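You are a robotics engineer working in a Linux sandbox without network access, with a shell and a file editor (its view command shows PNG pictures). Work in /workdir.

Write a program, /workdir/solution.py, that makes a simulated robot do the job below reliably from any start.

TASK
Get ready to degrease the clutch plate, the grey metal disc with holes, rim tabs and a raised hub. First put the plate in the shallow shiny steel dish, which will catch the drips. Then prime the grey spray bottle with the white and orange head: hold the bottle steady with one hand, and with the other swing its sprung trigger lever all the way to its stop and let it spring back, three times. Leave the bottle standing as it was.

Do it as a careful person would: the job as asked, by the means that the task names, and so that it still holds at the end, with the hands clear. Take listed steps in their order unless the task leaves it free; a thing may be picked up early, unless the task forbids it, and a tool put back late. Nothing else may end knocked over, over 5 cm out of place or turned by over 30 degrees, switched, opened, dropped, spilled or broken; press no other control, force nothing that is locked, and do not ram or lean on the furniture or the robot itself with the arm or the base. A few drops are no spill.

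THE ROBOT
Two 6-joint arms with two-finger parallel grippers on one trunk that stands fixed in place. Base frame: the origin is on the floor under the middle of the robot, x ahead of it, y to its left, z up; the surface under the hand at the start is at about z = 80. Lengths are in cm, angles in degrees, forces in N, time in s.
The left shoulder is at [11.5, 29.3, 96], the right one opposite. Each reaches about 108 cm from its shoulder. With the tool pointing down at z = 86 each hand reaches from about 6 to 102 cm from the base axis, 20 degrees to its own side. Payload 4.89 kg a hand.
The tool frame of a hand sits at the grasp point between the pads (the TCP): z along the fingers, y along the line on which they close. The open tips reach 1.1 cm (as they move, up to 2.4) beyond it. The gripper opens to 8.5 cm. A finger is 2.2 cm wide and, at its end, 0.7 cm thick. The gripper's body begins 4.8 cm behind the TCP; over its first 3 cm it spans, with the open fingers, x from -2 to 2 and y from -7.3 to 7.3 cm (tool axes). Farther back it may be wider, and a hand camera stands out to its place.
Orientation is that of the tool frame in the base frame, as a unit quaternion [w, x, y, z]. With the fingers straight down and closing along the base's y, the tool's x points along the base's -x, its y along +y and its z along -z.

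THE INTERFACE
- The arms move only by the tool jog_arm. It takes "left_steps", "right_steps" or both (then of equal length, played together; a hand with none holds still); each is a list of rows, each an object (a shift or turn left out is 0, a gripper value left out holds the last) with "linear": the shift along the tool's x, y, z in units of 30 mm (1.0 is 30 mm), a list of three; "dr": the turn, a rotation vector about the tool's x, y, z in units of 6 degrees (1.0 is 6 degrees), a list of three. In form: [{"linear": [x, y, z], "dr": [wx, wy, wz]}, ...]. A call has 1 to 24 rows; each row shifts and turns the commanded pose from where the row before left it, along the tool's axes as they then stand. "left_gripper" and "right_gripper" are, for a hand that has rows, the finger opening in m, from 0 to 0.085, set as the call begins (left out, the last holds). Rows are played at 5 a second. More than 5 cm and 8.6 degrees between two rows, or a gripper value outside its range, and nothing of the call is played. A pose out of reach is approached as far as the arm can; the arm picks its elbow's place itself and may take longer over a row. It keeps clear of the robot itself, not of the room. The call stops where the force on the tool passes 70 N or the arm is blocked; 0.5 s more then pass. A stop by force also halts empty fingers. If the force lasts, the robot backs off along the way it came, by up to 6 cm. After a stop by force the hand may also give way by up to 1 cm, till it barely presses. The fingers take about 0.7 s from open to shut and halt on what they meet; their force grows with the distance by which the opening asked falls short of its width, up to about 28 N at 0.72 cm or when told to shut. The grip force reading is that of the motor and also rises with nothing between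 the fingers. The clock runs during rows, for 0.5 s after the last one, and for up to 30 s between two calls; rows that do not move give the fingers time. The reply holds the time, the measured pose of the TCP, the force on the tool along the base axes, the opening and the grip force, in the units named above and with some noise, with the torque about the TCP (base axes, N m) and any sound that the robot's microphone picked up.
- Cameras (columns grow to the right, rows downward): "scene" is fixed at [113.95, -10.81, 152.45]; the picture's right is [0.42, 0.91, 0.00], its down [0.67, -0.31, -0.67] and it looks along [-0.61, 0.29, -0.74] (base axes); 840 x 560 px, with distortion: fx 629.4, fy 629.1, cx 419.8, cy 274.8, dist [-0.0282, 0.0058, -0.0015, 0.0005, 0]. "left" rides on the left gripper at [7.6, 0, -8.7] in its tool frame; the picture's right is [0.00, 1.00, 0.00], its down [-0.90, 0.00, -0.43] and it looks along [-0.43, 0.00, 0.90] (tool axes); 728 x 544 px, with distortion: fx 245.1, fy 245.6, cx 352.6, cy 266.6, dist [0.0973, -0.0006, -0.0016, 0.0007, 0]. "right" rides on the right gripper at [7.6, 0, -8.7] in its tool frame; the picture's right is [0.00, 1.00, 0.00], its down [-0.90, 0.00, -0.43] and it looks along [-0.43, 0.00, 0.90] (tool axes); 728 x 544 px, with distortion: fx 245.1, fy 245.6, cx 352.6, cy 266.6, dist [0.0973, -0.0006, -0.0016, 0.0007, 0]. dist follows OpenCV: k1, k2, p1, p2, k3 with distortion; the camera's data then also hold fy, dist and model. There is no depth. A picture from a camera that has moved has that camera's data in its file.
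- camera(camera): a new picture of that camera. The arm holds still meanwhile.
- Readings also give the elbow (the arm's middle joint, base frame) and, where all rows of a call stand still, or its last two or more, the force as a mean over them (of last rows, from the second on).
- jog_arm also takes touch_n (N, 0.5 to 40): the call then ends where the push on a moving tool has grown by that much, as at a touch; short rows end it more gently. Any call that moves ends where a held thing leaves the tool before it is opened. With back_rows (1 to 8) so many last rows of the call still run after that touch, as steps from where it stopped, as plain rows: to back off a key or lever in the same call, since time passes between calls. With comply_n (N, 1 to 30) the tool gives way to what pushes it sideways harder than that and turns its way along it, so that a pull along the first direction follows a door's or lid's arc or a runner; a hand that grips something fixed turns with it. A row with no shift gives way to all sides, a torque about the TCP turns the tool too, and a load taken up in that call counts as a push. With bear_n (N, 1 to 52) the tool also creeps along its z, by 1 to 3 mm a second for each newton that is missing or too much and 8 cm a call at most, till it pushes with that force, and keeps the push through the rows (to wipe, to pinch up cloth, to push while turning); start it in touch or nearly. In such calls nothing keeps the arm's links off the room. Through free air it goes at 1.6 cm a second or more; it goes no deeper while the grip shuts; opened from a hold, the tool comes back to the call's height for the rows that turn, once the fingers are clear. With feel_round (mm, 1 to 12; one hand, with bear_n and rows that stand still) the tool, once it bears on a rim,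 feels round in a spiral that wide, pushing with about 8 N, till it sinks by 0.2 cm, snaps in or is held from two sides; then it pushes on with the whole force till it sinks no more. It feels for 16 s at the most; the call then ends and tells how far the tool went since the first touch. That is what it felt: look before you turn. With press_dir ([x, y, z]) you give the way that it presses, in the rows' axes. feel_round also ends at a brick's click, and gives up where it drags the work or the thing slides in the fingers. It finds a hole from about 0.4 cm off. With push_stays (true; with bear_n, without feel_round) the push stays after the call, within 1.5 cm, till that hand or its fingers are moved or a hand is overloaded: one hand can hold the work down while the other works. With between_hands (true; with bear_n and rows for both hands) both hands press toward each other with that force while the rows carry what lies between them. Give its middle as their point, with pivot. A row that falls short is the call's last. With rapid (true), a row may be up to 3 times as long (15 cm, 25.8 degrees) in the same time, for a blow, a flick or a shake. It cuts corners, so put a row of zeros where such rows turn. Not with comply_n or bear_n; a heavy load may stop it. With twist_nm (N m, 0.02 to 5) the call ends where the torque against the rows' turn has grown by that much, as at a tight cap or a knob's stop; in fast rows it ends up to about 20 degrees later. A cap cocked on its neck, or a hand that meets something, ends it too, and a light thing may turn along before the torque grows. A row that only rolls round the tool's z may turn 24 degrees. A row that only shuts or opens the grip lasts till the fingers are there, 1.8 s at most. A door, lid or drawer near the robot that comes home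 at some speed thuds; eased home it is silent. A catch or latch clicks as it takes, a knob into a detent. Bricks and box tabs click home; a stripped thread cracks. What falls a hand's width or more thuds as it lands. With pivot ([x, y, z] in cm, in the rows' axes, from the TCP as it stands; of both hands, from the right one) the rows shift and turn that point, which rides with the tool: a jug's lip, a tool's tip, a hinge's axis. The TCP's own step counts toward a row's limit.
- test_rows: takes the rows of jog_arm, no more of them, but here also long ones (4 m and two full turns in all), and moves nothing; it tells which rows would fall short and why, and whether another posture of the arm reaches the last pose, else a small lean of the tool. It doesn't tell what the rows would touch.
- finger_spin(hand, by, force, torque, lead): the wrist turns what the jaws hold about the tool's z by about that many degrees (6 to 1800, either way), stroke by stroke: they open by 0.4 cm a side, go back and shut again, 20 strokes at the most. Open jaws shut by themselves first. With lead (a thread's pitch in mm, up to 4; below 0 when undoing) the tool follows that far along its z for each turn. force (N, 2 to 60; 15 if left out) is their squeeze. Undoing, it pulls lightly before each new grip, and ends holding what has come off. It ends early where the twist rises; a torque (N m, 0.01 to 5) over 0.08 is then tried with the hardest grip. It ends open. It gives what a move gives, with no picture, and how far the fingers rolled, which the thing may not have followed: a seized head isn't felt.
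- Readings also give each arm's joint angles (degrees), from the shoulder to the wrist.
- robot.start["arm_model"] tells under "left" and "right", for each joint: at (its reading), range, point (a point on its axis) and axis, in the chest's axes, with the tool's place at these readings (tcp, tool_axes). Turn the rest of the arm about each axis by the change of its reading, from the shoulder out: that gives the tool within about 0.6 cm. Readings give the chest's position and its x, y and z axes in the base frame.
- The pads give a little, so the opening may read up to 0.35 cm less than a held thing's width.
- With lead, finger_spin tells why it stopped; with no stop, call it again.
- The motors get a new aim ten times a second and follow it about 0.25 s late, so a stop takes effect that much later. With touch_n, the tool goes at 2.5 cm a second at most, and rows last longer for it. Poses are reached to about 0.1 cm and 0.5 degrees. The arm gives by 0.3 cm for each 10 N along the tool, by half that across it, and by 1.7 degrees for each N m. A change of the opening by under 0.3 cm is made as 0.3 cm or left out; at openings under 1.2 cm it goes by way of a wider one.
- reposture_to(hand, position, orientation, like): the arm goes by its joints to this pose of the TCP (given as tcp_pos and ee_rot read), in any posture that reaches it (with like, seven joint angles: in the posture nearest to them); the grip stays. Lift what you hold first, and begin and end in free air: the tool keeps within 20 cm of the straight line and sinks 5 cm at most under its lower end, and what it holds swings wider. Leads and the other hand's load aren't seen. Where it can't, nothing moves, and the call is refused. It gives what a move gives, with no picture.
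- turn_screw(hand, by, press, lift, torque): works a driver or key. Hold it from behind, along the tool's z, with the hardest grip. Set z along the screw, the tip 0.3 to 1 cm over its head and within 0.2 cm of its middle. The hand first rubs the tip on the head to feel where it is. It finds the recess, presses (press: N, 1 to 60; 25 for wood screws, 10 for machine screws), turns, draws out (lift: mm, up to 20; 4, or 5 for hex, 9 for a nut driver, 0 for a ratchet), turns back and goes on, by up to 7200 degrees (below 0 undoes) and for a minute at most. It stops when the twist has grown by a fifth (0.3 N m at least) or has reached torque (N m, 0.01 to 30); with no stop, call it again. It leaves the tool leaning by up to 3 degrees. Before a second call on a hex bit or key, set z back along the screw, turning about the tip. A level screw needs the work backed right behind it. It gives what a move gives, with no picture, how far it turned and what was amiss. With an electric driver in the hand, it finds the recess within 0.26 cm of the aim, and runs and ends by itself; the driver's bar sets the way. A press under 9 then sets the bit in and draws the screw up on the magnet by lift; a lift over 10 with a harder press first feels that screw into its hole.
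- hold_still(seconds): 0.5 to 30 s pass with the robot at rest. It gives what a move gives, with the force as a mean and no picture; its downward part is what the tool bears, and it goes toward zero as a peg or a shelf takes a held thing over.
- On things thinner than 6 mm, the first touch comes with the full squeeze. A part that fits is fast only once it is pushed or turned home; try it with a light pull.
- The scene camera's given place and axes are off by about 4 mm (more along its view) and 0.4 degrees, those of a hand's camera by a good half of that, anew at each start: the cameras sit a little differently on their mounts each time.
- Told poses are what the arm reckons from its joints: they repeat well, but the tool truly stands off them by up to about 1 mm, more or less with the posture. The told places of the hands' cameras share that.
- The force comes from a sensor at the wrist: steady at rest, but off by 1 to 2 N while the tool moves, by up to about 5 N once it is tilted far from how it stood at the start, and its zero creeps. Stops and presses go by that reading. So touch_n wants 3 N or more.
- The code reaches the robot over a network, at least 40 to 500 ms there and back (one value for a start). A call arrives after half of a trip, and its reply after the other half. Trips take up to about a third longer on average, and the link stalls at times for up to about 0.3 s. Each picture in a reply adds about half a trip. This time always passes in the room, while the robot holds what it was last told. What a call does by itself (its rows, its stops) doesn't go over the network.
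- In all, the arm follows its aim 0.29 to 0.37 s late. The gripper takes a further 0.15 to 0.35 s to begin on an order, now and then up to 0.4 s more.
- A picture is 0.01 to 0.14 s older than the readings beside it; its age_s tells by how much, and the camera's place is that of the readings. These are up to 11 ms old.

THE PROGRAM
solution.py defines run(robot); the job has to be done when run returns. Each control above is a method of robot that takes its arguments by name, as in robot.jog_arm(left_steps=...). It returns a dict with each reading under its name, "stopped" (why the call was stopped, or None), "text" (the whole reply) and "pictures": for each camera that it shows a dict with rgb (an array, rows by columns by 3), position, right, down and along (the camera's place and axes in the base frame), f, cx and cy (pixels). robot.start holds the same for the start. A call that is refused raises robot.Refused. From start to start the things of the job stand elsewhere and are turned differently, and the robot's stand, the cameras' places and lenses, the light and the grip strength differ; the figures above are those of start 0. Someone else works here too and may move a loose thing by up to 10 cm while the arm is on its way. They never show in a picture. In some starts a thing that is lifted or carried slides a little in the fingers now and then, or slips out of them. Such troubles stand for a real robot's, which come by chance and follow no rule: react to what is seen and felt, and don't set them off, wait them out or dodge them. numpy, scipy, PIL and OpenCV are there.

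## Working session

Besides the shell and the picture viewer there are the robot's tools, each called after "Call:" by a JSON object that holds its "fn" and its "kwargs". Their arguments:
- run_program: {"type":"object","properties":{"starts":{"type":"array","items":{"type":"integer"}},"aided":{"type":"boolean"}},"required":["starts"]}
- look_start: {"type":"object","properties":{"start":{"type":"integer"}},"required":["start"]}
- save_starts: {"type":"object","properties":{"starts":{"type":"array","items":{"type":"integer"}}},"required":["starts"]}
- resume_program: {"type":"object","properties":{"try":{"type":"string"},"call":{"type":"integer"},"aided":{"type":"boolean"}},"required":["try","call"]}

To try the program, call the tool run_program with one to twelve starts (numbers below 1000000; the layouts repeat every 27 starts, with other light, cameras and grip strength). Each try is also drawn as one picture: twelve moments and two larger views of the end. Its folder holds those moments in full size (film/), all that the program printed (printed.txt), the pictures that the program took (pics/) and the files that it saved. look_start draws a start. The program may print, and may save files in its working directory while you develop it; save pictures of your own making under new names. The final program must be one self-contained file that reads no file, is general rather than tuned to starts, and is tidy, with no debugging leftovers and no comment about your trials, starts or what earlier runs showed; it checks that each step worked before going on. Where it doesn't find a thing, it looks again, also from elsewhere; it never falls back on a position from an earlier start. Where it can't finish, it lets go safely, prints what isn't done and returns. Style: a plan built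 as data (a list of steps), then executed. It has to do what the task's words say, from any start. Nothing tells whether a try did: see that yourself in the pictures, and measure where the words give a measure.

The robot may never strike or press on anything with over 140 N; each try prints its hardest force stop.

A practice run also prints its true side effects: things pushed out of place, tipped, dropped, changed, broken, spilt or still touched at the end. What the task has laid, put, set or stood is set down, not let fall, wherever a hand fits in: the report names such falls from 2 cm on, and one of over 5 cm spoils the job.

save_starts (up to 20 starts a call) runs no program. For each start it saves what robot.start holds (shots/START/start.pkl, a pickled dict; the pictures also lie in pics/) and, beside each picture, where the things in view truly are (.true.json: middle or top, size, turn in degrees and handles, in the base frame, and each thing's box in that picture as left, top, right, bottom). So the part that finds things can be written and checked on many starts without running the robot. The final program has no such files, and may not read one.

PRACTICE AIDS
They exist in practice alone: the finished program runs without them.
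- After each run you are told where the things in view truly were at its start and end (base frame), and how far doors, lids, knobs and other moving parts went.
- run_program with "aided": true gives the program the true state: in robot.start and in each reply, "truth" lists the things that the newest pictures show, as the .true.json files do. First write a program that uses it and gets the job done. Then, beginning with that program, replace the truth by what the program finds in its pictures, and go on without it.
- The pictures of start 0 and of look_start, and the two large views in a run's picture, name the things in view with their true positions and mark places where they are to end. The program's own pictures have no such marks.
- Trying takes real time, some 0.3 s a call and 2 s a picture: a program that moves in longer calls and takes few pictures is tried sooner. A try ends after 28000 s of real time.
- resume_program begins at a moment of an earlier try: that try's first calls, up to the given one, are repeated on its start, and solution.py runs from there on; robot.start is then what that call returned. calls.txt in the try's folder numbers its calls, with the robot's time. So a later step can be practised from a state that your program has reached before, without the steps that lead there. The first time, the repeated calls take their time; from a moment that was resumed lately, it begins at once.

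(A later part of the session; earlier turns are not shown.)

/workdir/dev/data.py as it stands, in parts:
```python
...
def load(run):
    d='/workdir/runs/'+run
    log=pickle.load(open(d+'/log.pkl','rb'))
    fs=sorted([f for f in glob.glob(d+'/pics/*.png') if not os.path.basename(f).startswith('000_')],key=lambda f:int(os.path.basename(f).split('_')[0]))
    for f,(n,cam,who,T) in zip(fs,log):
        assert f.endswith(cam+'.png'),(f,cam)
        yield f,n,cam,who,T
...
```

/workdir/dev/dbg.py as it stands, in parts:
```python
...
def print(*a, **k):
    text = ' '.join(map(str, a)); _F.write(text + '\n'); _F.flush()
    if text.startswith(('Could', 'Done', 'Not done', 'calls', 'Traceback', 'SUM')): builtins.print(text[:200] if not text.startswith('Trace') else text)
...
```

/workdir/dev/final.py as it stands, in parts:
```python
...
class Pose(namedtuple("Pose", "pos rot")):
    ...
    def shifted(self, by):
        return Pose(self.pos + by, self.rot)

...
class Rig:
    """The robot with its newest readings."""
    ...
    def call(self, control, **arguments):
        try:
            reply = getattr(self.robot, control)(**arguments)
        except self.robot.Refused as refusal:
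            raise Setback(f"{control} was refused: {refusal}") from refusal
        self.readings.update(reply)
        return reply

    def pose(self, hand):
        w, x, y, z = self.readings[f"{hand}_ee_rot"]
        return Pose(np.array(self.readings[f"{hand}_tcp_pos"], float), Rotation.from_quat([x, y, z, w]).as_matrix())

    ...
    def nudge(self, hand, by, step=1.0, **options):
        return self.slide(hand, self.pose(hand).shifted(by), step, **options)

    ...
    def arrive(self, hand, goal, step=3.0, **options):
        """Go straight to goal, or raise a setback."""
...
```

```bash
cd /workdir && for s in 11 12 7; do echo "#### $s"; cut -c1-170 runs/019_start$s/log.txt | grep -v -e push -e "      T " -e SOUND | awk '/hold the bottle/{exit} {print}' | tail -n +5; done
```

```text
#### 11
== find the plate, the dish and the bottle #5 t11
   found [array([81.04, 25.73, 80.  ]), array([61.15, -6.76, 80.  ]), array([30.54, -6.72, 80.  ])] err [0.14 0.03] err [ 0.05 -0.16] err [-0.22 -0.1 ] -0
== grip the plate by its hub #8 t11
   grip left az+180 dip 90
   plate s0.89 [81.1  25.69 79.92] tilt 1.0 err [ 0.2  -0.01] w 7.03
   cam offset {'scene': 0.0, 'left': np.float64(0.08342342387289917), 'right': 0.0} err [ 0.16 -0.01]
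      P ((76.3, 29.5, 81.7), 0, 0) #14 t27 follow<slide<arrive<reach_in L[81.  25.7 87.2] R[ 48.  -35.9 122.1]
   plate s0.28 [77.57 28.35 80.  ] tilt 6.4 err [ 1.27 -1.15] w 7.03
   plate s0.74 [76.42 29.54 80.16] tilt 0.5 err [0.12 0.04] w 7.03
   setback: the hub is not between the fingers
Could not grip the plate by its hub: the hub is not between the fingers.
== raise the hands #17 t32
== find the plate, the dish and the bottle #21 t44
   found [array([76.51, 29.58, 80.  ]), array([61.19, -6.78, 80.  ]), array([30.54, -6.73, 80.  ])] err [0.21 0.08] err [ 0.09 -0.18] err [-0.23 -0.09] -0
== grip the plate by its hub #24 t44
   grip left az-165 dip 90
   plate s0.88 [76.51 29.55 80.01] tilt 0.4 err [0.21 0.05] w 7.03
   cam offset {'scene': 0.0, 'left': np.float64(0.07544150596005056), 'right': 0.0} err [0.21 0.05]
   plate s0.88 [76.46 29.54 80.1 ] tilt 0.3 err [0.16 0.04] w 7.03
   plate s0.69 [76.4  29.57 80.08] tilt 1.4 err [0.1  0.07] w 7.03
   closed hub 3.08 20.0
   plate s0.60 [76.36 29.67 80.09] tilt 1.6 err [0.06 0.07] w 3.08
== carry the plate to the dish #35 t65
      P ((76.4, 29.6, 86.4), 0, 1) #36 t68 follow<slide<arrive<move_plate L[76.6 29.5 88. ] R[ 48.  -35.9 122.1]
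   bottle ('q1.17', 2, '[31.03 -7.42 80.  ]', 131, 'err [-1.06 -0.01] -0')
   plate s0.54 [76.44 29.6  84.75] tilt 0.9 err [0.04 0.  ] w 3.08
   rim s0.00 [ 70.19 -13.38  80.  ] err [ 9.09 -6.78]
   rim s0.62 [61.59 -6.78 80.  ] err [ 0.49 -0.18]
   rim s0.81 [61.19 -6.73 80.  ] err [ 0.09 -0.13]
      P ((71.7, 18.5, 86.5), 0, 2) #42 t75 follow<slide<arrive<move_plate L[71.9 18.5 88.1] R[ 48.  -35.9 122.1]
   plate s0.55 [71.67 18.52 84.94] tilt 0.7 err [-0.03  0.02] w 3.08
   rim s0.11 [68.45  1.25 80.  ] err [7.35 7.85]
   rim s0.69 [61.59 -6.76 80.  ] err [ 0.49 -0.16]
   rim s0.82 [61.19 -6.77 80.  ] err [ 0.09 -0.17]
      P ((67.1, 7.6, 86.4), 0, 2) #46 t82 follow<slide<arrive<move_plate L[67.3  7.6 88. ] R[ 48.  -35.9 122.1]
   plate s0.53 [67.12  7.66 84.84] tilt 0.4 err [0.02 0.06] w 3.08
   rim s0.31 [60.72 -6.44 80.  ] err [-0.38  0.16]
   rim s0.65 [61.35 -7.33 80.  ] err [ 0.25 -0.73]
   rim s0.81 [61.37 -6.92 80.  ] err [ 0.27 -0.32]
== set the plate down in the dish #49 t82
      P ((67.1, 7.6, 87.4), 0, 2) #50 t84 follow<slide<arrive<move_plate L[67.3  7.6 88.9] R[ 48.  -35.9 122.1]
      P ((64.4, 0.3, 87.5), 0, 2) #51 t88 follow<slide<arrive<move_plate L[64.5  0.3 89.1] R[ 48.  -35.9 122.1]
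   plate s0.49 [64.34  0.39 85.92] tilt 0.1 err [-0.06  0.09] w 3.08
   rim s0.27 [61.61 -5.75 80.  ] err [0.51 0.85]
   rim s0.45 [61.22 -7.31 80.  ] err [ 0.12 -0.71]
   rim s0.59 [61.32 -7.36 80.  ] err [ 0.22 -0.76]
      P ((61.4, -7.4, 87.3), 0, 2) #55 t93 follow<slide<arrive<move_plate L[61.5 -7.4 89. ] R[ 48.  -35.9 122.1]
   plate s0.44 [61.36 -7.35 85.71] tilt 0.1 err [-0.04  0.05] w 3.08
   rim s0.55 [61.34 -6.49 80.  ] err [0.24 0.11]
      P ((61.4, -6.6, 87.5), 0, 2) #57 t94 follow<slide<arrive<move_plate L[61.5 -6.6 89. ] R[ 48.  -35.9 122.1]
   plate s0.45 [61.31 -6.51 85.79] tilt 0.1 err [-0.09  0.09] w 3.08
   rim s0.49 [61.47 -6.38 80.  ] err [0.37 0.22]
   STOP stopped in row 16 (left hand): the force on the tool changed by as much as was asked; the commanded pose now l #59 t98 follow<slide<nudge<touch_down L[61.5 -6.6 8
      P ((61.3, -6.6, 83.8), 0, 6) #59 t98 follow<slide<nudge<touch_down L[61.5 -6.6 85.4] R[ 48.  -35.9 122.1]
   touch_down 2.16
      P ((61.2, -6.7, 83.6), 0, 4) #60 t101 set_fingers<let_go<seat_plate<act L[61.5 -6.6 85.4] R[ 48.  -35.9 122.1]
   plate s0.87 [61.4  -6.56 81.95] tilt 5.1 err [0.2  0.14] w 7.03
   rim s0.63 [60.71 -6.89 80.  ] err [-0.49 -0.19]
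== take the hand away from the dish #62 t105
#### 12
== find the plate, the dish and the bottle #4 t10
   found [array([93.23, 21.88, 80.  ]), array([68.12, 11.92, 80.  ]), array([48.38, 10.61, 80.  ])] err [-0.17 -0.42] err [-0.48 -0.38] err [-0.29  0.17] -0
== grip the plate by its hub #7 t10
   grip left az -75 dip 80
   plate s0.83 [93.67 22.28 80.09] tilt 1.4 err [ 0.27 -0.02] w 7.06
   cam offset {'scene': 0.0, 'left': np.float64(-0.11099132433285003), 'right': 0.0} err [ 0.29 -0.08]
      P ((87.0, 23.9, 81.7), 0, 0) #14 t31 follow<slide<arrive<reach_in L[93.4 23.2 87.2] R[ 48. -36. 122.]
   setback: the plate is not where it was
Could not grip the plate by its hub: the plate is not where it was.
== raise the hands #15 t31
== find the plate, the dish and the bottle #20 t46
   found [array([86.8, 23.5, 80. ]), array([68.16, 11.99, 80.  ]), array([48.41, 10.66, 80.  ])] err [-0.2 -0.4] err [-0.44 -0.31] err [-0.24  0.16] -0
== grip the plate by its hub #23 t46
   grip left az+180 dip 90
   plate s0.86 [86.98 24.27 80.15] tilt 1.6 err [-0.02  0.37] w 7.06
   cam offset {'scene': 0.0, 'left': np.float64(-0.2791300551798867), 'right': 0.0} err [0.05 0.37]
   plate s0.84 [87.09 24.29 80.03] tilt 0.8 err [0.09 0.39] w 7.06
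   plate s0.68 [87.08 24.27 80.02] tilt 1.2 err [0.08 0.37] w 7.06
      P ((87.0, 24.2, 81.7), 0, 0) #33 t73 set_fingers<close_on<g<grip_plate L[87.1 24.2 83.3] R[ 48. -36. 122.]
   closed hub 3.08 24.1
   plate s0.57 [87.12 24.59 80.  ] tilt 1.3 err [0.12 0.39] w 3.08
== carry the plate to the dish #34 t73
      P ((87.0, 24.0, 86.4), 0, 1) #35 t76 follow<slide<arrive<move_plate L[87.1 24.  88. ] R[ 48. -36. 122.]
   bottle ('q1.16', 2, '[48.61 10.49 80.  ]', 69, 'err [-0.32 -0.09] 1')
   plate s0.51 [87.01 24.3  84.71] tilt 0.5 err [0.01 0.4 ] w 3.08
   rim s0.11 [75.91 17.87 80.  ] err [7.31 5.57]
   rim s0.79 [67.56 12.27 80.  ] err [-1.04 -0.03]
   rim s0.71 [68.42 11.04 80.  ] err [-0.18 -1.26]
      P ((81.0, 19.6, 86.6), 0, 2) #41 t83 follow<slide<arrive<move_plate L[81.  19.7 88.1] R[ 48. -36. 122.]
   plate s0.52 [81.01 19.98 84.84] tilt 0.4 err [0.01 0.38] w 3.08
   rim s0.38 [68.72 12.89 80.  ] err [0.12 0.59]
   rim s0.72 [67.62 12.1  80.  ] err [-0.98 -0.2 ]
   rim s0.81 [68.51 11.07 80.  ] err [-0.09 -1.23]
== set the plate down in the dish #44 t83
      P ((81.0, 19.6, 87.6), 0, 2) #45 t86 follow<slide<arrive<move_plate L[81.  19.6 89.1] R[ 48. -36. 122.]
      P ((74.7, 15.2, 87.5), 0, 2) #46 t90 follow<slide<arrive<move_plate L[74.8 15.3 89. ] R[ 48. -36. 122.]
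   plate s0.44 [74.81 15.62 85.76] tilt 1.5 err [0.01 0.42] w 3.08
   rim s0.28 [68.73 12.89 80.  ] err [0.13 0.59]
   rim s0.65 [67.61 12.09 80.  ] err [-0.99 -0.21]
   rim s0.68 [66.09  7.8  80.  ] err [-2.51 -4.5 ]
      P ((70.3, 11.3, 87.5), 0, 1) #50 t96 follow<slide<arrive<move_plate L[70.4 11.3 89.1] R[ 48. -36. 122.]
   plate s0.39 [70.42 11.65 85.78] tilt 4.1 err [0.02 0.35] w 3.08
   rim s0.51 [68.51 12.8  80.  ] err [-0.09  0.5 ]
      P ((68.6, 12.4, 87.5), 0, 5) #52 t98 follow<slide<arrive<move_plate L[68.8 12.5 89.1] R[ 48. -36. 122.]
   plate s0.42 [68.54 12.75 85.8 ] tilt 0.6 err [-0.06  0.35] w 3.08
   rim s0.64 [68.42 12.52 80.  ] err [-0.18  0.22]
   plate s0.45 [68.43 12.58 85.75] tilt 0.4 err [-0.07  0.38] w 3.08
   rim s0.59 [68.5  12.56 80.  ] err [-0.1   0.26]
   STOP stopped in row 17 (left hand): the force on the tool changed by as much as was asked; the commanded pose now l #56 t105 follow<slide<nudge<touch_down L[68.6 12.3 
      P ((68.5, 12.2, 83.7), 0, 5) #56 t105 follow<slide<nudge<touch_down L[68.6 12.3 85.3] R[ 48. -36. 122.]
   touch_down 1.92
   plate s0.77 [68.43 12.62 81.97] tilt 3.1 err [-0.07  0.32] w 7.06
   rim s0.76 [68.41 12.55 80.  ] err [-0.19  0.25]
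== take the hand away from the dish #59 t112
#### 7
== find the plate, the dish and the bottle #6 t12
   found [array([88.14, 13.41, 80.  ]), array([64.43, -3.91, 80.  ]), array([ 41.44, -13.33,  80.  ])] err [ 0.14 -0.59] err [ 0.23 -0.11] err [-0.01  0.4 ] -0
== grip the plate by its hub #9 t12
   grip left az+165 dip 90
   plate s0.88 [87.76 14.03 80.37] tilt 1.4 err [-0.24  0.03] w 7.05
   cam offset {'scene': 0.0, 'left': np.float64(-0.4086267328729441), 'right': 0.0} err [-0.08 -0.02]
   plate s0.85 [87.88 13.98 80.07] tilt 0.4 err [-0.12 -0.02] w 7.05
   plate s0.67 [87.93 14.   80.05] tilt 0.5 err [-0.07 -0.  ] w 7.05
   closed hub 3.07 21.4
   plate s0.57 [87.86 14.   80.11] tilt 0.9 err [-0.14  0.  ] w 3.07
== carry the plate to the dish #20 t32
      P ((88.1, 14.0, 86.3), 0, 1) #21 t35 follow<slide<arrive<move_plate L[88.1 13.9 87.9] R[ 48.  -36.  122.1]
   bottle ('q1.30', 2, '[ 41.57 -13.04  80.  ]', 149, 'err [0.01 0.08] -1')
   plate s0.52 [87.93 14.02 84.75] tilt 0.3 err [-0.17  0.02] w 3.07
   rim s0.09 [73.94  3.17 80.  ] err [9.74 6.97]
   rim s0.49 [58.55  8.77 80.  ] err [-5.65 12.57]
   rim s0.76 [64.47 -3.94 80.  ] err [ 0.27 -0.14]
      P ((78.7, 6.6, 86.5), 0, 1) #27 t41 follow<slide<arrive<move_plate L[78.6  6.6 88. ] R[ 48.  -36.  122.1]
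   plate s0.52 [78.49  6.64 84.9 ] tilt 0.5 err [-0.21  0.04] w 3.07
   rim s0.28 [64.31 -3.61 80.  ] err [0.11 0.19]
   rim s0.55 [64.38 -3.6  80.  ] err [0.18 0.2 ]
   rim s0.71 [64.43 -4.24 80.  ] err [ 0.23 -0.44]
      P ((76.8, 5.2, 86.3), 0, 1) #31 t44 follow<slide<arrive<move_plate L[76.8  5.2 87.9] R[ 48.  -36.  122.1]
   plate s0.53 [76.59  5.18 84.77] tilt 0.3 err [-0.21 -0.02] w 3.07
   rim s0.34 [64.23 -3.62 80.  ] err [0.03 0.18]
   rim s0.41 [64.41 -3.74 80.  ] err [0.21 0.06]
   rim s0.76 [64.43 -4.2  80.  ] err [ 0.23 -0.4 ]
== set the plate down in the dish #34 t44
      P ((76.8, 5.2, 87.3), 0, 1) #35 t45 follow<slide<arrive<move_plate L[76.8  5.2 88.9] R[ 48.  -36.  122.1]
      P ((70.7, 0.5, 87.4), 0, 1) #36 t49 follow<slide<arrive<move_plate L[70.6  0.4 88.9] R[ 48.  -36.  122.1]
   plate s0.51 [70.51  0.51 85.78] tilt 0.2 err [-0.19  0.01] w 3.07
   rim s0.37 [64.06 -3.86 80.  ] err [-0.14 -0.06]
   rim s0.37 [63.64 -3.73 80.  ] err [-0.56  0.07]
   rim s0.56 [63.92 -4.32 80.  ] err [-0.28 -0.52]
      P ((64.2, -4.3, 87.4), 0, 1) #40 t54 follow<slide<arrive<move_plate L[64.2 -4.3 89. ] R[ 48.  -36.  122.1]
   plate s0.45 [64.05 -4.34 85.78] tilt 0.4 err [-0.15 -0.04] w 3.07
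   rim s0.38 [64.27 -3.97 80.  ] err [ 0.07 -0.17]
   rim s0.42 [64.02 -3.41 80.  ] err [-0.18  0.39]
   rim s0.60 [64.11 -4.41 80.  ] err [-0.09 -0.61]
   plate s0.45 [64.07 -4.33 85.75] tilt 0.2 err [-0.13 -0.03] w 3.07
   rim s0.36 [64.27 -3.95 80.  ] err [ 0.07 -0.15]
   rim s0.42 [64.04 -3.4  80.  ] err [-0.16  0.4 ]
   rim s0.62 [64.11 -4.41 80.  ] err [-0.09 -0.61]
   plate s0.46 [64.08 -4.33 85.77] tilt 0.2 err [-0.12 -0.03] w 3.07
   rim s0.36 [64.27 -3.96 80.  ] err [ 0.07 -0.16]
   rim s0.43 [64.02 -3.41 80.  ] err [-0.18  0.39]
   rim s0.62 [64.09 -4.41 80.  ] err [-0.11 -0.61]
   plate s0.44 [64.07 -4.32 85.78] tilt 0.4 err [-0.13 -0.02] w 3.07
   rim s0.36 [64.29 -3.9  80.  ] err [ 0.09 -0.1 ]
   rim s0.43 [64.03 -3.39 80.  ] err [-0.17  0.41]
   rim s0.61 [64.11 -4.42 80.  ] err [-0.09 -0.62]
   plate s0.45 [64.07 -4.33 85.79] tilt 0.4 err [-0.13 -0.03] w 3.07
   rim s0.37 [64.26 -3.96 80.  ] err [ 0.06 -0.16]
   rim s0.44 [64.03 -3.39 80.  ] err [-0.17  0.41]
   rim s0.60 [64.13 -4.39 80.  ] err [-0.07 -0.59]
   STOP stopped in row 15 (left hand): the force on the tool changed by as much as was asked; the commanded pose now l #56 t61 follow<slide<nudge<touch_down L[64.1 -4.2 8
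      P ((64.1, -4.2, 84.1), 0, 2) #56 t61 follow<slide<nudge<touch_down L[64.1 -4.2 85.7] R[ 48.  -35.9 122.1]
   touch_down 2.48
      P ((64.2, -4.1, 83.6), 0, 3) #57 t63 set_fingers<let_go<seat_plate<act L[64.1 -4.4 85.7] R[ 48.  -36.  122.1]
      D ((64.2, -4.1, 82.1), 0, 0) #57 t63 set_fingers<let_go<seat_plate<act L[64.1 -4.4 85.7] R[ 48.  -36.  122.1]
   plate s0.87 [64.04 -4.13 82.  ] tilt 3.0 err [-0.16 -0.03] w 7.05
   rim s0.72 [63.77 -4.03 80.  ] err [-0.43  0.07]
== take the hand away from the dish #59 t67
```

Call:
{"fn": "run_program", "kwargs": {"starts": [13,14,15,16,17,18,20], "aided": true}}

```text
start 13: the program ran to its end; ended at 44 s after 20 calls; force stops 0; side effects: none; picture: runs/020_start13/film.png
truly, at the start (base frame, cm): clutch plate middle [92.9, 22.7, 81.7], turned -164.0 degrees; bolt dish middle [74.0, 24.3, 82.1], turned -100.0 degrees; degreaser spray middle [49.9, -23.9, 91.2], turned -31.0 degrees; degreaser spray trigger middle [47.2, -22.3, 98.0], turned to -0.0 degrees (shut 0.0, open 20.0); charging cable middle [63.4, 48.8, 81.9]; toothbrush middle [89.1, -18.1, 80.7], turned 125.0 degrees; taped parcel middle [72.4, 49.4, 82.5], turned -90.0 degrees; fan cowl middle [88.9, -50.0, 82.3], turned -60.0 degrees; large USB plug middle [47.3, 62.6, 80.3], turned 79.0 degrees; small USB plug middle [68.2, 65.7, 80.3], turned 163.0 degrees
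truly, at the end (base frame, cm): clutch plate middle [97.5, 26.0, 81.7], turned -160.0 degrees; bolt dish middle [74.0, 24.3, 82.1], turned -100.0 degrees; degreaser spray middle [49.9, -23.9, 91.2], turned -31.0 degrees; degreaser spray trigger middle [47.2, -22.3, 98.0], turned to -0.0 degrees (shut 0.0, open 20.0); sealant flake middle [117.0, 42.1, 80.1], turned -50.0 degrees; taped parcel middle [72.4, 49.4, 82.5], turned -90.0 degrees; oily tissue middle [125.3, 9.2, 81.5]; engine crankcase middle [129.0, 27.9, 90.6], turned -90.0 degrees; small bolt middle [123.4, -1.1, 80.9], turned -40.0 degrees; small nut middle [125.2, 1.3, 80.6], turned -90.0 degrees; charging cable middle [63.4, 48.8, 81.9]; friction plate middle [132.0, 10.1, 81.4], turned -60.0 degrees; friction plate middle [132.0, 10.2, 81.0], turned -75.0 degrees; friction plate middle [132.0, 10.3, 80.6], turned -90.0 degrees; push rod middle [130.5, 4.4, 80.7], turned -142.0 degrees; oily rag middle [97.0, 69.0, 80.3], its own corners [[83.8, 74.7, 80.1], [77.0, 66.7, 80.1], [115.5, 58.8, 80.1], [112.8, 80.7, 80.2]], 100% lying open
truly, parts that move: degreaser spray trigger turns from 0 (shut) to 20 (open) degrees: -0 at the start, -0 to -0 on the way, -0 at the end
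Could not grip the plate by its hub: the hub is not between the fingers.
Could not raise the hands: a hand has no free way up.
Could not raise the hands: a hand has no free way up.
Could not raise the hands: a hand has no free way up.
Could not raise the hands: a hand has no free way up.
Could not raise the hands: a hand has no free way up.
Could not raise the hands: a hand has no free way up.
Could not raise the hands: a hand has no free way up.
Could not raise the hands: a hand has no free way up.
Could not raise the hands: a hand has no free way up.
Could not raise the hands: a hand has no free way up.
Not done: raise the hands; find the plate, the dish and the bottle; grip the plate by its hub; carry the plate to the dish; set the plate down in the dish; take the hand away from the dish; hold the b
SUM travel [] angles [] ['left az  -0 dip 80']
calls 20 cpu 16

start 14: the program ran to its end; ended at 306 s after 204 calls; force stops 0; side effects: none; picture: runs/020_start14/film.png
truly, at the start (base frame, cm): clutch plate middle [94.1, 9.0, 81.7], turned -33.0 degrees; bolt dish middle [61.7, 18.3, 82.1], turned 163.0 degrees; degreaser spray middle [44.1, -8.6, 91.2], turned 163.0 degrees; degreaser spray trigger middle [47.0, -9.5, 98.0], turned to -0.0 degrees (shut 0.0, open 20.0); charging cable middle [63.4, 53.8, 81.9]; taped parcel middle [72.4, 54.4, 82.5], turned -90.0 degrees; toothbrush middle [89.1, -13.1, 80.7], turned 125.0 degrees; fan cowl middle [88.9, -45.0, 82.3], turned -60.0 degrees; large USB plug middle [47.3, 67.6, 80.3], turned 79.0 degrees
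truly, at the end (base frame, cm): clutch plate middle [61.7, 18.3, 83.6], turned -37.0 degrees; bolt dish middle [61.7, 18.3, 82.1], turned 163.0 degrees; degreaser spray middle [44.1, -8.5, 91.2], turned 164.0 degrees; degreaser spray trigger middle [47.0, -9.3, 98.0], turned to -0.0 degrees (shut 0.0, open 20.0)
truly, parts that move: degreaser spray trigger turns from 0 (shut) to 20 (open) degrees: -0 at the start, -0 to 20 on the way, -0 at the end
Could not grip the plate by its hub: the plate is not where it was.
Could not carry the plate to the dish: the left hand was stopped in row 8 (left hand): the held thing left the tool; the commanded pose is now the measured one.
Done: the plate lies in the dish, and the bottle is primed and stands.
SUM travel [1.53, 1.46, 1.59] angles [20.0, 20.0, 20.0] ['left az -15 dip 70', 'left az+165 dip 90', 'left az+180 dip 90', 'right az+180 dip 25', 'left az +10 dip 18']
calls 204 cpu 43

start 15: the program ran to its end; ended at 212 s after 168 calls; force stops 0; side effects: none; picture: runs/020_start15/film.png
truly, at the start (base frame, cm): clutch plate middle [88.8, 19.3, 81.7], turned 59.0 degrees; bolt dish middle [70.0, 30.3, 82.1], turned -79.0 degrees; degreaser spray middle [50.9, -25.5, 91.2], turned -40.0 degrees; degreaser spray trigger middle [48.6, -23.5, 98.0], turned to -0.0 degrees (shut 0.0, open 20.0); charging cable middle [68.4, 53.8, 81.9]; taped parcel middle [77.4, 54.4, 82.5], turned -90.0 degrees
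truly, at the end (base frame, cm): clutch plate middle [70.0, 30.3, 83.6], turned 59.0 degrees; bolt dish middle [70.0, 30.3, 82.1], turned -79.0 degrees; degreaser spray middle [51.0, -25.4, 91.2], turned -40.0 degrees; degreaser spray trigger middle [48.7, -23.5, 98.0], turned to -0.0 degrees (shut 0.0, open 20.0)
truly, parts that move: degreaser spray trigger turns from 0 (shut) to 20 (open) degrees: -0 at the start, -0 to 20 on the way, -0 at the end
Done: the plate lies in the dish, and the bottle is primed and stands.
SUM travel [1.57, 1.73, 1.6] angles [20.0, 20.0, 20.0] ['left az+180 dip 90', 'left az-160 dip 35', 'right az  +0 dip 18']
calls 168 cpu 19

start 16: the program ran to its end; ended at 246 s after 192 calls; force stops 0; side effects: none; picture: runs/020_start16/film.png
truly, at the start (base frame, cm): clutch plate middle [68.8, 8.5, 81.7], turned -172.0 degrees; bolt dish middle [70.9, 33.8, 82.1], turned -78.0 degrees; degreaser spray middle [47.3, -14.9, 91.2], turned -42.0 degrees; degreaser spray trigger middle [45.0, -12.9, 98.0], turned to -0.0 degrees (shut 0.0, open 20.0); charging cable middle [63.4, 53.8, 81.9]; taped parcel middle [72.4, 54.4, 82.5], turned -90.0 degrees; toothbrush middle [89.1, -13.1, 80.7], turned 125.0 degrees; large USB plug middle [47.3, 67.6, 80.3], turned 79.0 degrees
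truly, at the end (base frame, cm): clutch plate middle [70.8, 33.6, 83.6], turned -172.0 degrees; bolt dish middle [70.8, 33.7, 82.1], turned -78.0 degrees; degreaser spray middle [47.2, -15.0, 91.2], turned -43.0 degrees; degreaser spray trigger middle [45.0, -12.9, 98.0], turned to -0.0 degrees (shut 0.0, open 20.0)
truly, parts that move: degreaser spray trigger turns from 0 (shut) to 20 (open) degrees: -0 at the start, -0 to 20 on the way, -0 at the end
Could not grip the plate by its hub: the plate is not where it was.
Done: the plate lies in the dish, and the bottle is primed and stands.
SUM travel [1.68, 1.63, 1.52] angles [20.0, 20.0, 20.0] ['left az+165 dip 90', 'left az+150 dip 90', 'left az+160 dip 35', 'right az  +0 dip 18']
calls 192 cpu 35

start 17: the program ran to its end; ended at 429 s after 316 calls; force stops 0; side effects: none; picture: runs/020_start17/film.png
truly, at the start (base frame, cm): clutch plate middle [74.3, -3.8, 81.7], turned -11.0 degrees; bolt dish middle [82.3, 27.8, 82.1], turned -147.0 degrees; degreaser spray middle [49.1, -2.6, 91.2], turned 139.0 degrees; degreaser spray trigger middle [51.4, -4.6, 98.0], turned to -0.0 degrees (shut 0.0, open 20.0); charging cable middle [63.4, 53.8, 81.9]; taped parcel middle [72.4, 54.4, 82.5], turned -90.0 degrees; toothbrush middle [89.1, -13.1, 80.7], turned 125.0 degrees; large USB plug middle [47.3, 67.6, 80.3], turned 79.0 degrees
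truly, at the end (base frame, cm): clutch plate middle [82.4, 27.8, 83.6], turned -8.0 degrees; bolt dish middle [82.4, 27.8, 82.1], turned -146.0 degrees; degreaser spray middle [49.0, -2.6, 91.2], turned 137.0 degrees; degreaser spray trigger middle [51.3, -4.7, 98.0], turned to -0.0 degrees (shut 0.0, open 20.0)
truly, parts that move: degreaser spray trigger turns from 0 (shut) to 20 (open) degrees: -0 at the start, -0 to 20 on the way, -0 at the end
Could not set the plate down in the dish: the plate does not lie flat in the dish.
Could not set the plate down in the dish: the plate does not come over the middle of the dish.
Could not set the plate down in the dish: the plate does not come over the middle of the dish.
Done: the plate lies in the dish, and the bottle is primed and stands.
SUM travel [1.37, 1.56, 1.54] angles [20.0, 20.0, 20.0] ['left az-165 dip 80', 'left az+180 dip 90', 'left az+165 dip 90', 'left az-165 dip 90', 'right az+180 dip 25', 'left az -20 dip 18']
calls 316 cpu 68

start 18: the program ran to its end; ended at 364 s after 223 calls; force stops 0; side effects: none; picture: runs/020_start18/film.png
truly, at the start (base frame, cm): clutch plate middle [94.1, 12.5, 81.7], turned -118.0 degrees; bolt dish middle [68.8, 2.1, 82.1], turned 71.0 degrees; degreaser spray middle [44.7, -17.0, 91.2], turned 167.0 degrees; degreaser spray trigger middle [47.7, -17.7, 98.0], turned to -0.0 degrees (shut 0.0, open 20.0); charging cable middle [63.4, 48.8, 81.9]; taped parcel middle [72.4, 49.4, 82.5], turned -90.0 degrees; large USB plug middle [47.3, 62.6, 80.3], turned 79.0 degrees; toothbrush middle [89.1, -18.1, 80.7], turned 125.0 degrees; small USB plug middle [68.2, 65.7, 80.3], turned 163.0 degrees
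truly, at the end (base frame, cm): clutch plate middle [68.7, 2.1, 83.6], turned -116.0 degrees; bolt dish middle [68.8, 2.1, 82.1], turned 71.0 degrees; degreaser spray middle [44.8, -16.9, 91.2], turned 168.0 degrees; degreaser spray trigger middle [47.8, -17.6, 98.0], turned to -0.0 degrees (shut 0.0, open 20.0); charging cable middle [63.4, 48.8, 81.9]
truly, parts that move: degreaser spray trigger turns from 0 (shut) to 20 (open) degrees: -0 at the start, -0 to 20 on the way, -0 at the end
Could not carry the plate to the dish: the left hand was stopped in row 8 (left hand): the held thing left the tool; the commanded pose is now the measured one.
Could not carry the plate to the dish: the left hand was stopped in row 9 (left hand): the held thing left the tool; the commanded pose is now the measured one.
Done: the plate lies in the dish, and the bottle is primed and stands.
SUM travel [1.57, 1.56, 1.65] angles [20.0, 20.0, 20.0] ['left az -15 dip 70', 'left az  -0 dip 70', 'left az -15 dip 80', 'right az+180 dip 35', 'left az  +0 dip 18']
calls 223 cpu 41

start 20: the program ran to its end; ended at 260 s after 194 calls; force stops 0; side effects: none; picture: runs/020_start20/film.png
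truly, at the start (base frame, cm): clutch plate middle [87.7, 10.5, 81.7], turned 149.0 degrees; bolt dish middle [61.2, 3.4, 82.1], turned -158.0 degrees; degreaser spray middle [56.9, -35.5, 91.2], turned 161.0 degrees; degreaser spray trigger middle [59.8, -36.5, 98.0], turned to -0.0 degrees (shut 0.0, open 20.0); fan cowl middle [88.9, -50.0, 82.3], turned -60.0 degrees; oil seal box middle [78.8, -67.4, 81.3], turned -28.0 degrees; paper sheet middle [77.6, -67.7, 80.0], its own corners [[77.3, -56.0, 80.0], [69.5, -71.2, 80.0], [78.2, -78.6, 80.0], [85.3, -64.8, 80.0]], 100% lying open; charging cable middle [63.4, 48.8, 81.9]; 35 mm case bolt middle [89.8, -64.4, 80.7], turned -110.0 degrees; toothbrush middle [89.1, -18.1, 80.7], turned 125.0 degrees; 40 mm case bolt middle [93.1, -62.4, 80.7], turned -65.0 degrees
truly, at the end (base frame, cm): clutch plate middle [61.2, 3.4, 83.6], turned 143.0 degrees; bolt dish middle [61.2, 3.4, 82.1], turned -158.0 degrees; degreaser spray middle [56.8, -35.6, 91.2], turned 157.0 degrees; degreaser spray trigger middle [59.6, -36.7, 98.0], turned to -0.0 degrees (shut 0.0, open 20.0); charging cable middle [63.4, 48.8, 81.9]
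truly, parts that move: degreaser spray trigger turns from 0 (shut) to 20 (open) degrees: -0 at the start, -0 to 20 on the way, -0 at the end
Could not grip the plate by its hub: the plate is not where it was.
Done: the plate lies in the dish, and the bottle is primed and stands.
SUM travel [1.71, 1.83, 1.65] angles [20.0, 20.0, 20.0] ['left az -15 dip 80', 'left az -15 dip 70', 'right az+140 dip 35', 'left az -10 dip 18']
calls 194 cpu 32
```

```bash
cd /workdir && for s in 13; do echo "#### $s"; cut -c1-190 runs/020_start$s/log.txt | head -24 | tail -n +5; done;  for s in 17; do echo "#### $s"; cut -c1-150 runs/020_start$s/log.txt | grep -v -e push -e "      T " -e SOUND | tail -n +5 | head -95; done
```

```text
#### 13
== raise the hands #0 t0
== find the plate, the dish and the bottle #6 t13
   found [array([93.34, 22.65, 80.  ]), array([74.1 , 24.04, 80.  ]), array([ 50.77, -24.54,  80.  ])] err [ 0.44 -0.05] err [ 0.1  -0.26] err [-0.12  0.1 ] 0
== grip the plate by its hub #9 t13
   grip left az  -0 dip 80
   plate s0.83 [92.93 22.64 80.24] tilt 0.6 err [ 0.03 -0.06] w 7.04
   cam offset {'scene': 0.0, 'left': np.float64(-0.2960308204514291), 'right': 0.0} err [ 0.21 -0.06]
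      P ((97.5, 26.0, 81.7), 0, 0) #15 t32 follow<slide<arrive<reach_in L[92.2 22.6 87.1] R[ 48.1 -36.  122. ]
   plate s0.29 [94.93 26.02 82.56] tilt 11.7 err [-2.57  0.02] w 7.04
   plate s0.77 [97.69 26.02 79.88] tilt 0.8 err [0.19 0.02] w 7.04
   setback: the hub is not between the fingers
Could not grip the plate by its hub: the hub is not between the fingers.
== raise the hands #19 t39
   setback: there is no free way for the left hand
   setback: there is no free way for the left hand
   setback: a hand has no free way up
Could not raise the hands: a hand has no free way up.
== raise the hands #20 t44
   setback: there is no free way for the left hand
   setback: there is no free way for the left hand
#### 17
== find the plate, the dish and the bottle #6 t12
   found [array([74.24, -3.49, 80.  ]), array([82.36, 27.81, 80.  ]), array([48.48, -1.74, 80.  ])] err [-0.06  0.31] err [0.06 0.01] err [-0.08  0.25
== grip the plate by its hub #9 t12
   grip left az-165 dip 80
   plate s0.85 [74.37 -3.83 79.94] tilt 1.8 err [ 0.07 -0.03] w 7.05
   cam offset {'scene': 0.0, 'left': np.float64(0.06636790604116652), 'right': 0.0} err [ 0.06 -0.03]
   plate s0.81 [74.36 -3.81 80.11] tilt 0.8 err [ 0.06 -0.01] w 7.05
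   plate s0.68 [74.34 -3.76 80.1 ] tilt 0.6 err [0.04 0.04] w 7.05
   closed hub 3.07 43.8
   plate s0.64 [74.34 -3.7  80.1 ] tilt 0.2 err [ 0.04 -0.  ] w 3.07
== carry the plate to the dish #20 t38
      P ((74.3, -3.9, 86.4), 0, 1) #21 t41 follow<slide<arrive<move_plate L[74.6 -3.8 88. ] R[ 48. -36. 122.]
   bottle ('q0.68', 2, '[48.33 -1.98 80.  ]', -42, 'err [-0.04 -0.03] -1')
   plate s0.61 [74.4  -3.84 84.73] tilt 0.6 err [-0.    0.06] w 3.07
   rim s0.13 [78.54 20.45 80.  ] err [-3.76 -7.35]
   rim s0.68 [82.44 28.26 80.  ] err [0.14 0.46]
   rim s0.72 [81.53 27.36 80.  ] err [-0.77 -0.44]
      P ((77.0, 7.9, 86.5), 0, 0) #27 t48 follow<slide<arrive<move_plate L[77.3  8.  88.1] R[ 48. -36. 122.]
   plate s0.60 [77.07  7.95 84.86] tilt 0.3 err [0.07 0.05] w 3.07
   rim s0.22 [80.2  21.59 80.  ] err [-2.1  -6.21]
   rim s0.69 [82.44 28.25 80.  ] err [0.14 0.45]
   rim s0.48 [78.53 22.98 80.  ] err [-3.77 -4.82]
      P ((78.4, 13.3, 86.4), 0, 0) #31 t53 follow<slide<arrive<move_plate L[78.7 13.3 88.1] R[ 48. -36. 122.]
   plate s0.58 [78.49 13.25 84.78] tilt 0.5 err [0.09 0.05] w 3.07
   rim s0.52 [82.18 27.4  80.  ] err [-0.12 -0.4 ]
== set the plate down in the dish #32 t53
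      P ((78.5, 13.3, 87.4), 0, 1) #33 t54 follow<slide<arrive<move_plate L[78.8 13.4 89.1] R[ 48. -36. 122.]
      P ((80.3, 20.4, 87.0), 0, 1) #34 t58 follow<slide<arrive<move_plate L[80.6 20.5 89.1] R[ 48. -36. 122.]
   plate s0.46 [80.33 20.35 85.29] tilt 2.2 err [ 0.03 -0.05] w 3.07
   rim s0.30 [82.2 27.3 80. ] err [-0.1 -0.5]
   rim s0.45 [82.54 28.63 80.  ] err [0.24 0.83]
   rim s0.30 [76.95 32.94 80.  ] err [-5.35  5.14]
      P ((82.5, 28.6, 87.5), 0, 3) #38 t63 follow<slide<arrive<move_plate L[82.8 28.7 89.5] R[ 48. -36. 122.]
   plate s0.49 [82.45 28.58 85.77] tilt 0.5 err [-0.05 -0.02] w 3.07
   rim s0.44 [82.78 27.98 80.  ] err [0.48 0.18]
      P ((82.8, 28.0, 87.5), 0, 3) #40 t65 follow<slide<arrive<move_plate L[83.2 28.  89.6] R[ 48. -36. 122.]
   plate s0.47 [82.78 27.98 85.77] tilt 0.7 err [-0.02 -0.02] w 3.07
   rim s0.44 [82.59 28.09 80.  ] err [0.29 0.29]
   STOP stopped in row 15 (left hand): the force on the tool changed by as much as was asked; the commanded pose now l #42 t69 follow<slide<nudge<touc
      P ((82.7, 27.9, 84.3), 0, 1) #42 t69 follow<slide<nudge<touch_down L[83.1 28.  86.3] R[ 48. -36. 122.]
   touch_down 2.54
      P ((82.5, 27.8, 83.6), 0, 4) #43 t72 set_fingers<let_go<seat_plate<act L[83.2 28.1 86.3] R[ 48. -36. 122.]
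   plate s0.57 [82.43 27.74 83.34] tilt 7.8 err [-0.07 -0.06] w 6.99
   rim s0.61 [82.17 27.69 80.  ] err [-0.33 -0.11]
   setback: the plate does not lie flat in the dish
Could not set the plate down in the dish: the plate does not lie flat in the dish.
== raise the hands #45 t76
== find the plate, the dish and the bottle #49 t83
   found [array([82.82, 27.96, 81.9 ]), array([81.94, 28.19, 80.  ]), array([48.49, -1.75, 80.  ])] err [0.32 0.16] err [-0.56  0.39] err [-0.07  0.24
== grip the plate by its hub #52 t83
   grip left az+180 dip 90
   plate s0.65 [82.63 27.82 82.  ] tilt 5.3 err [0.13 0.02] w 6.99
   cam offset {'scene': 0.0, 'left': np.float64(0.06636790604116652), 'right': 0.0} err [0.13 0.02]
   plate s0.71 [82.75 27.82 81.97] tilt 5.5 err [0.25 0.02] w 6.99
   plate s0.57 [82.65 27.86 82.06] tilt 5.2 err [0.15 0.06] w 6.99
   closed hub 3.07 43.8
   plate s0.45 [82.68 27.84 82.05] tilt 5.7 err [0.18 0.04] w 3.07
== carry the plate to the dish #63 t109
      P ((82.6, 27.9, 87.4), 0, 1) #64 t112 follow<slide<arrive<move_plate L[82.7 27.9 88.9] R[ 48. -36. 122.]
   bottle ('q1.50', 2, '[48.33 -1.85 80.  ]', -39, 'err [-0.12  0.06] 2')
   plate s0.43 [82.71 27.84 85.75] tilt 1.2 err [ 0.11 -0.06] w 3.07
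   rim s0.36 [82.83 27.8  80.  ] err [0.33 0.  ]
   rim s0.36 [82.43 28.17 80.  ] err [-0.07  0.37]
   rim s0.56 [78.76 22.33 80.  ] err [-3.74 -5.47]
== set the plate down in the dish #69 t112
      P ((82.6, 27.9, 87.4), 0, 3) #70 t114 follow<slide<arrive<move_plate L[82.8 27.9 89. ] R[ 48. -36. 122.]
      P ((78.9, 22.4, 87.4), 0, 3) #71 t118 follow<slide<arrive<move_plate L[79.  22.4 89. ] R[ 48. -36. 122.]
   plate s0.36 [78.89 22.35 85.75] tilt 0.7 err [-0.01 -0.05] w 3.07
   rim s0.27 [82.08 27.14 80.  ] err [-0.42 -0.66]
   rim s0.33 [82.52 28.12 80.  ] err [0.02 0.32]
   rim s0.40 [78.42 21.77 80.  ] err [-4.08 -6.03]
      P ((78.3, 21.8, 87.5), 0, 3) #75 t120 follow<slide<arrive<move_plate L[78.5 21.8 89.1] R[ 48. -36. 122.]
   plate s0.36 [78.4  21.74 85.85] tilt 0.6 err [ 0.1  -0.06] w 3.07
   rim s0.17 [77.22 18.39 80.  ] err [-5.28 -9.41]
   rim s0.47 [82.45 28.74 80.  ] err [-0.05  0.94]
   rim s0.33 [78.71 22.79 80.  ] err [-3.79 -5.01]
      P ((82.3, 28.8, 87.5), 0, 2) #79 t125 follow<slide<arrive<move_plate L[82.4 28.8 89. ] R[ 48. -36. 122.]
   plate s0.39 [82.31 28.74 85.89] tilt 1.2 err [ 0.01 -0.06] w 3.07
   rim s0.46 [82.77 28.1  80.  ] err [0.27 0.3 ]
      P ((82.8, 28.2, 87.3), 0, 2) #81 t127 follow<slide<arrive<move_plate L[82.9 28.2 88.9] R[ 48. -36. 122.]
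   plate s0.39 [82.81 28.08 85.69] tilt 0.5 err [ 0.01 -0.12] w 3.07
   rim s0.31 [83.05 27.81 80.  ] err [0.55 0.01]
   rim s0.40 [82.41 28.14 80.  ] err [-0.09  0.34]
   rim s0.51 [79.1  22.58 80.  ] err [-3.4  -5.22]
      P ((79.1, 22.7, 87.5), 0, 2) #85 t132 follow<slide<arrive<move_plate L[79.2 22.7 89. ] R[ 48. -36. 122.]
   plate s0.36 [79.2  22.6  85.79] tilt 1.5 err [ 0.1 -0.1] w 3.07
   rim s0.32 [82.55 27.34 80.  ] err [ 0.05 -0.46]
   rim s0.36 [82.4  28.17 80.  ] err [-0.1   0.37]
   rim s0.39 [78.52 21.97 80.  ] err [-3.98 -5.83]
      P ((78.4, 22.0, 87.5), 0, 3) #89 t134 follow<slide<arrive<move_plate L[78.5 22.  89.1] R[ 48. -36. 122.]
   plate s0.34 [78.46 21.98 85.85] tilt 0.7 err [ 0.06 -0.02] w 3.07
   rim s0.22 [80.01 24.53 80.  ] err [-2.49 -3.27]
   rim s0.44 [82.46 28.74 80.  ] err [-0.04  0.94]
   rim s0.38 [78.32 21.85 80.  ] err [-4.18 -5.95]
   setback: the plate does not come over the middle of the dish
```

```bash
cd /workdir && sed -n '44,62p' runs/020_start17/calls.txt | cut -c1-140; grep -h touch_down runs/0{12,19,20}_*/log.txt | grep -v '#' | tr -s ' \n' ' '; grep -o '"goal[^]]*]' -r shots/1/pics/*.json | head; python - <<'EOF'
import json
print([t for t in json.load(open('/workdir/shots/1/pics/000_scene.true.json'))['things'] if 'plate' in t['name'] or 'dish' in t['name']], json.load(open('/workdir/shots/1/pics/000_scene.true.json')).keys())
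EOF
```

```text
44 76.0 s jog_arm
45 76.1 s camera
46 77.1 s test_rows
47 78.1 s jog_arm
48 82.2 s jog_arm
49 83.2 s jog_arm
50 83.3 s camera
51 83.5 s camera
52 83.7 s camera
53 92.6 s jog_arm
54 93.4 s test_rows
55 97.9 s jog_arm
56 99.5 s jog_arm
57 99.6 s camera
58 102.9 s jog_arm
59 103.0 s camera
60 106.0 s jog_arm
61 106.1 s camera
62 109.1 s jog_arm
 touch_down 2.11 touch_down -0.00 touch_down 0.01 touch_down 0.01 touch_down 0.01 touch_down 0.17 touch_down 0.26 touch_down 0.09 touch_down 0.22 touch_down 0.10 touch_down 0.14 touch_down 1.88 touch_down 1.82 touch_down 2.52 touch_down 2.16 touch_down 1.92 touch_down 2.48 touch_down 2.00 touch_down 1.86 touch_down 1.95 touch_down 2.03 touch_down 2.47 touch_down 2.54 touch_down 2.10 touch_down 1.77 touch_down 1.83 touch_down 1.89 touch_down 2.47 [{'name': 'clutch plate', 'centre': [97.1, 16.7, 81.7], 'size': [12.3, 12.3, 3.4], 'yaw': 48.0, 'tilt': 0, 'foot_top_z': [80.0, 83.4], 'box': [308, 452, 407, 542]}, {'name': 'bolt dish', 'centre': [69.7, 3.5, 82.1], 'size': [15.0, 14.6, 4.2], 'yaw': -17.0, 'tilt': 0, 'foot_top_z': [80.0, 84.2], 'box': [356, 286, 450, 357]}] dict_keys(['time_s', 'things'])
```

View /workdir/start0/pics/000_scene.png

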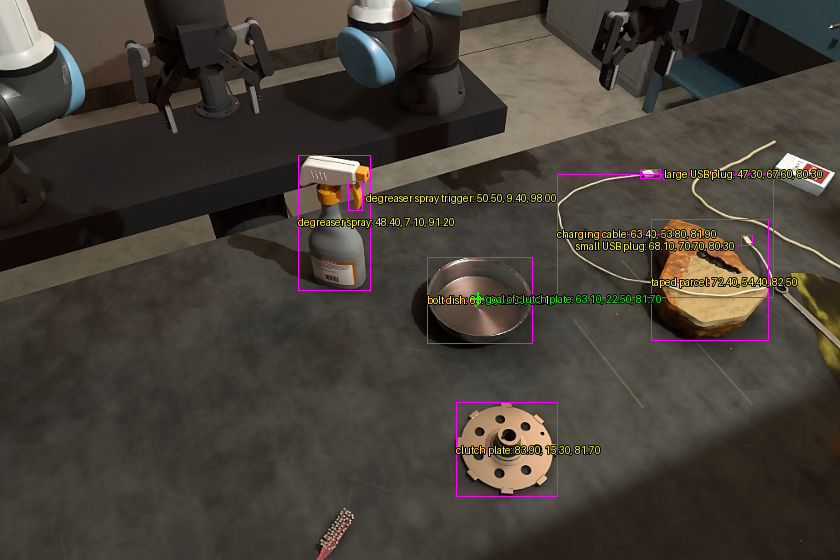

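```bash
cd /workdir/dev && cat > e5.py <<'EOF'

np.set_printoptions(precision=2, suppress=True, linewidth=200)
def run(robot):
    rig = Rig(robot); h = 'left'
    def T():
        r = rig.call('camera', camera='scene')
        return {t['name'][:1]: (t['centre'], t['tilt']) for t in r['truth'] if t['name'] in ('clutch plate', 'bolt dish')}
    def FT():
        r = rig.call('hold_still', seconds=0.5); return np.array(r[h + '_ft_force'] + r[h + '_ft_torque'])
    home = rig.pose(h)
    for off in ((0, 0), (-0.4, 0.2), (-0.9, -0.1), (-0.4, -0.7)):
        rig.arrive(h, home.shifted(np.array([*off, 0])), 0.5)
        F0 = FT(); print('start', T())
        for k in range(3):
            s = rig.nudge(h, (85.0 - rig.pose(h).pos[2]) * Z, step=0.27, touch_n=4.0)
            F = FT() - F0
            print('  ', bool(s), rig.pose(h).pos, F, T())
            side = np.append(F[:2], 0)
            if rig.pose(h).pos[2] < 85.85: break
            rig.nudge(h, side / np.linalg.norm(side) * 0.2)
        rig.nudge(h, (home.pos[2] - rig.pose(h).pos[2]) * Z)
EOF
cat final.py e5.py > ../solution.py
```

```text
(no output)
```

Call:
{"fn": "resume_program", "kwargs": {"try": "020_start17", "call": 41, "aided": true}}

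```text
start 17: the program ran to its end; ended at 122 s after 51 calls; force stops 0; side effects: clutch plate is still touched; picture: runs/021_start17/film.png
truly, at the start (base frame, cm): clutch plate middle [74.3, -3.8, 81.7], turned -11.0 degrees; bolt dish middle [82.3, 27.8, 82.1], turned -147.0 degrees; degreaser spray middle [49.1, -2.6, 91.2], turned 139.0 degrees; degreaser spray trigger middle [51.4, -4.6, 98.0], turned to -0.0 degrees (shut 0.0, open 20.0); charging cable middle [63.4, 53.8, 81.9]; taped parcel middle [72.4, 54.4, 82.5], turned -90.0 degrees; toothbrush middle [89.1, -13.1, 80.7], turned 125.0 degrees; large USB plug middle [47.3, 67.6, 80.3], turned 79.0 degrees
truly, at the end (base frame, cm): clutch plate middle [82.4, 27.7, 87.5], turned -9.0 degrees; bolt dish middle [82.4, 27.7, 82.1], turned -148.0 degrees; degreaser spray middle [49.1, -2.6, 91.2], turned 139.0 degrees; degreaser spray trigger middle [51.4, -4.6, 98.0], turned to -0.0 degrees (shut 0.0, open 20.0); taped parcel middle [72.4, 54.4, 82.5], turned -90.0 degrees; charging cable middle [63.4, 53.8, 81.9]; long spanner middle [85.8, 67.0, 80.4], turned -3.0 degrees; toothbrush middle [89.1, -13.1, 80.7], turned 125.0 degrees; short spanner middle [95.1, 69.6, 80.3], turned -88.0 degrees
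truly, parts that move: degreaser spray trigger turns from 0 (shut) to 20 (open) degrees: -0 at the start, -0 to -0 on the way, -0 at the end
start {'c': ([82.8, 28.0, 87.5], 3), 'b': ([82.3, 27.8, 82.1], 0)}
   True [83.18 28.05 86.49] [-2.   -1.    0.6  -0.04 -0.05  0.  ] {'c': ([82.8, 28.0, 84.5], 1), 'b': ([82.5, 27.9, 82.1], 0)}
   True [83.05 28.03 86.06] [-1.5   0.5   0.   -0.07 -0.21  0.01] {'c': ([82.6, 28.0, 84.0], 1), 'b': ([82.5, 27.9, 82.1], 0)}
   True [82.86 28.01 85.69] [ 0.5  -1.1   1.   -0.14 -0.22  0.04] {'c': ([82.5, 27.9, 83.7], 1), 'b': ([82.5, 27.9, 82.1], 0)}
start {'c': ([82.4, 28.1, 87.6], 1), 'b': ([82.5, 27.9, 82.1], 0)}
   True [82.83 28.2  85.96] [-0.7  -2.5   1.5   0.01 -0.09  0.02] {'c': ([82.5, 28.1, 83.9], 0), 'b': ([82.5, 28.0, 82.1], 0)}
   True [82.83 28.07 85.66] [ 0.   -0.9   0.9   0.1  -0.07 -0.01] {'c': ([82.5, 28.0, 83.6], 1), 'b': ([82.5, 28.0, 82.1], 0)}
start {'c': ([81.9, 27.9, 87.5], 1), 'b': ([82.5, 28.0, 82.1], 0)}
   True [82.32 27.95 86.31] [ 2.1   0.2   1.2  -0.05 -0.12  0.01] {'c': ([81.9, 27.9, 84.3], 2), 'b': ([82.2, 27.9, 82.1], 0)}
   True [82.59 27.97 85.66] [ 0.2  -1.1  -0.2   0.12  0.   -0.03] {'c': ([82.2, 27.9, 83.6], 2), 'b': ([82.2, 27.9, 82.1], 0)}
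start {'c': ([82.4, 27.2, 87.5], 2), 'b': ([82.2, 27.9, 82.1], 0)}
   True [82.8  27.43 86.25] [-1.5   3.2   0.7   0.07  0.03  0.02] {'c': ([82.4, 27.4, 84.2], 2), 'b': ([82.3, 27.7, 82.4], 4)}
   True [82.74 27.59 85.99] [0.5  3.1  1.8  0.01 0.1  0.  ] {'c': ([82.4, 27.5, 83.9], 2), 'b': ([82.4, 27.7, 82.1], 0)}
   True [82.72 27.75 85.66] [ 0.2   0.4   0.4  -0.06  0.01  0.04] {'c': ([82.3, 27.7, 83.6], 2), 'b': ([82.4, 27.7, 82.1], 0)}
```

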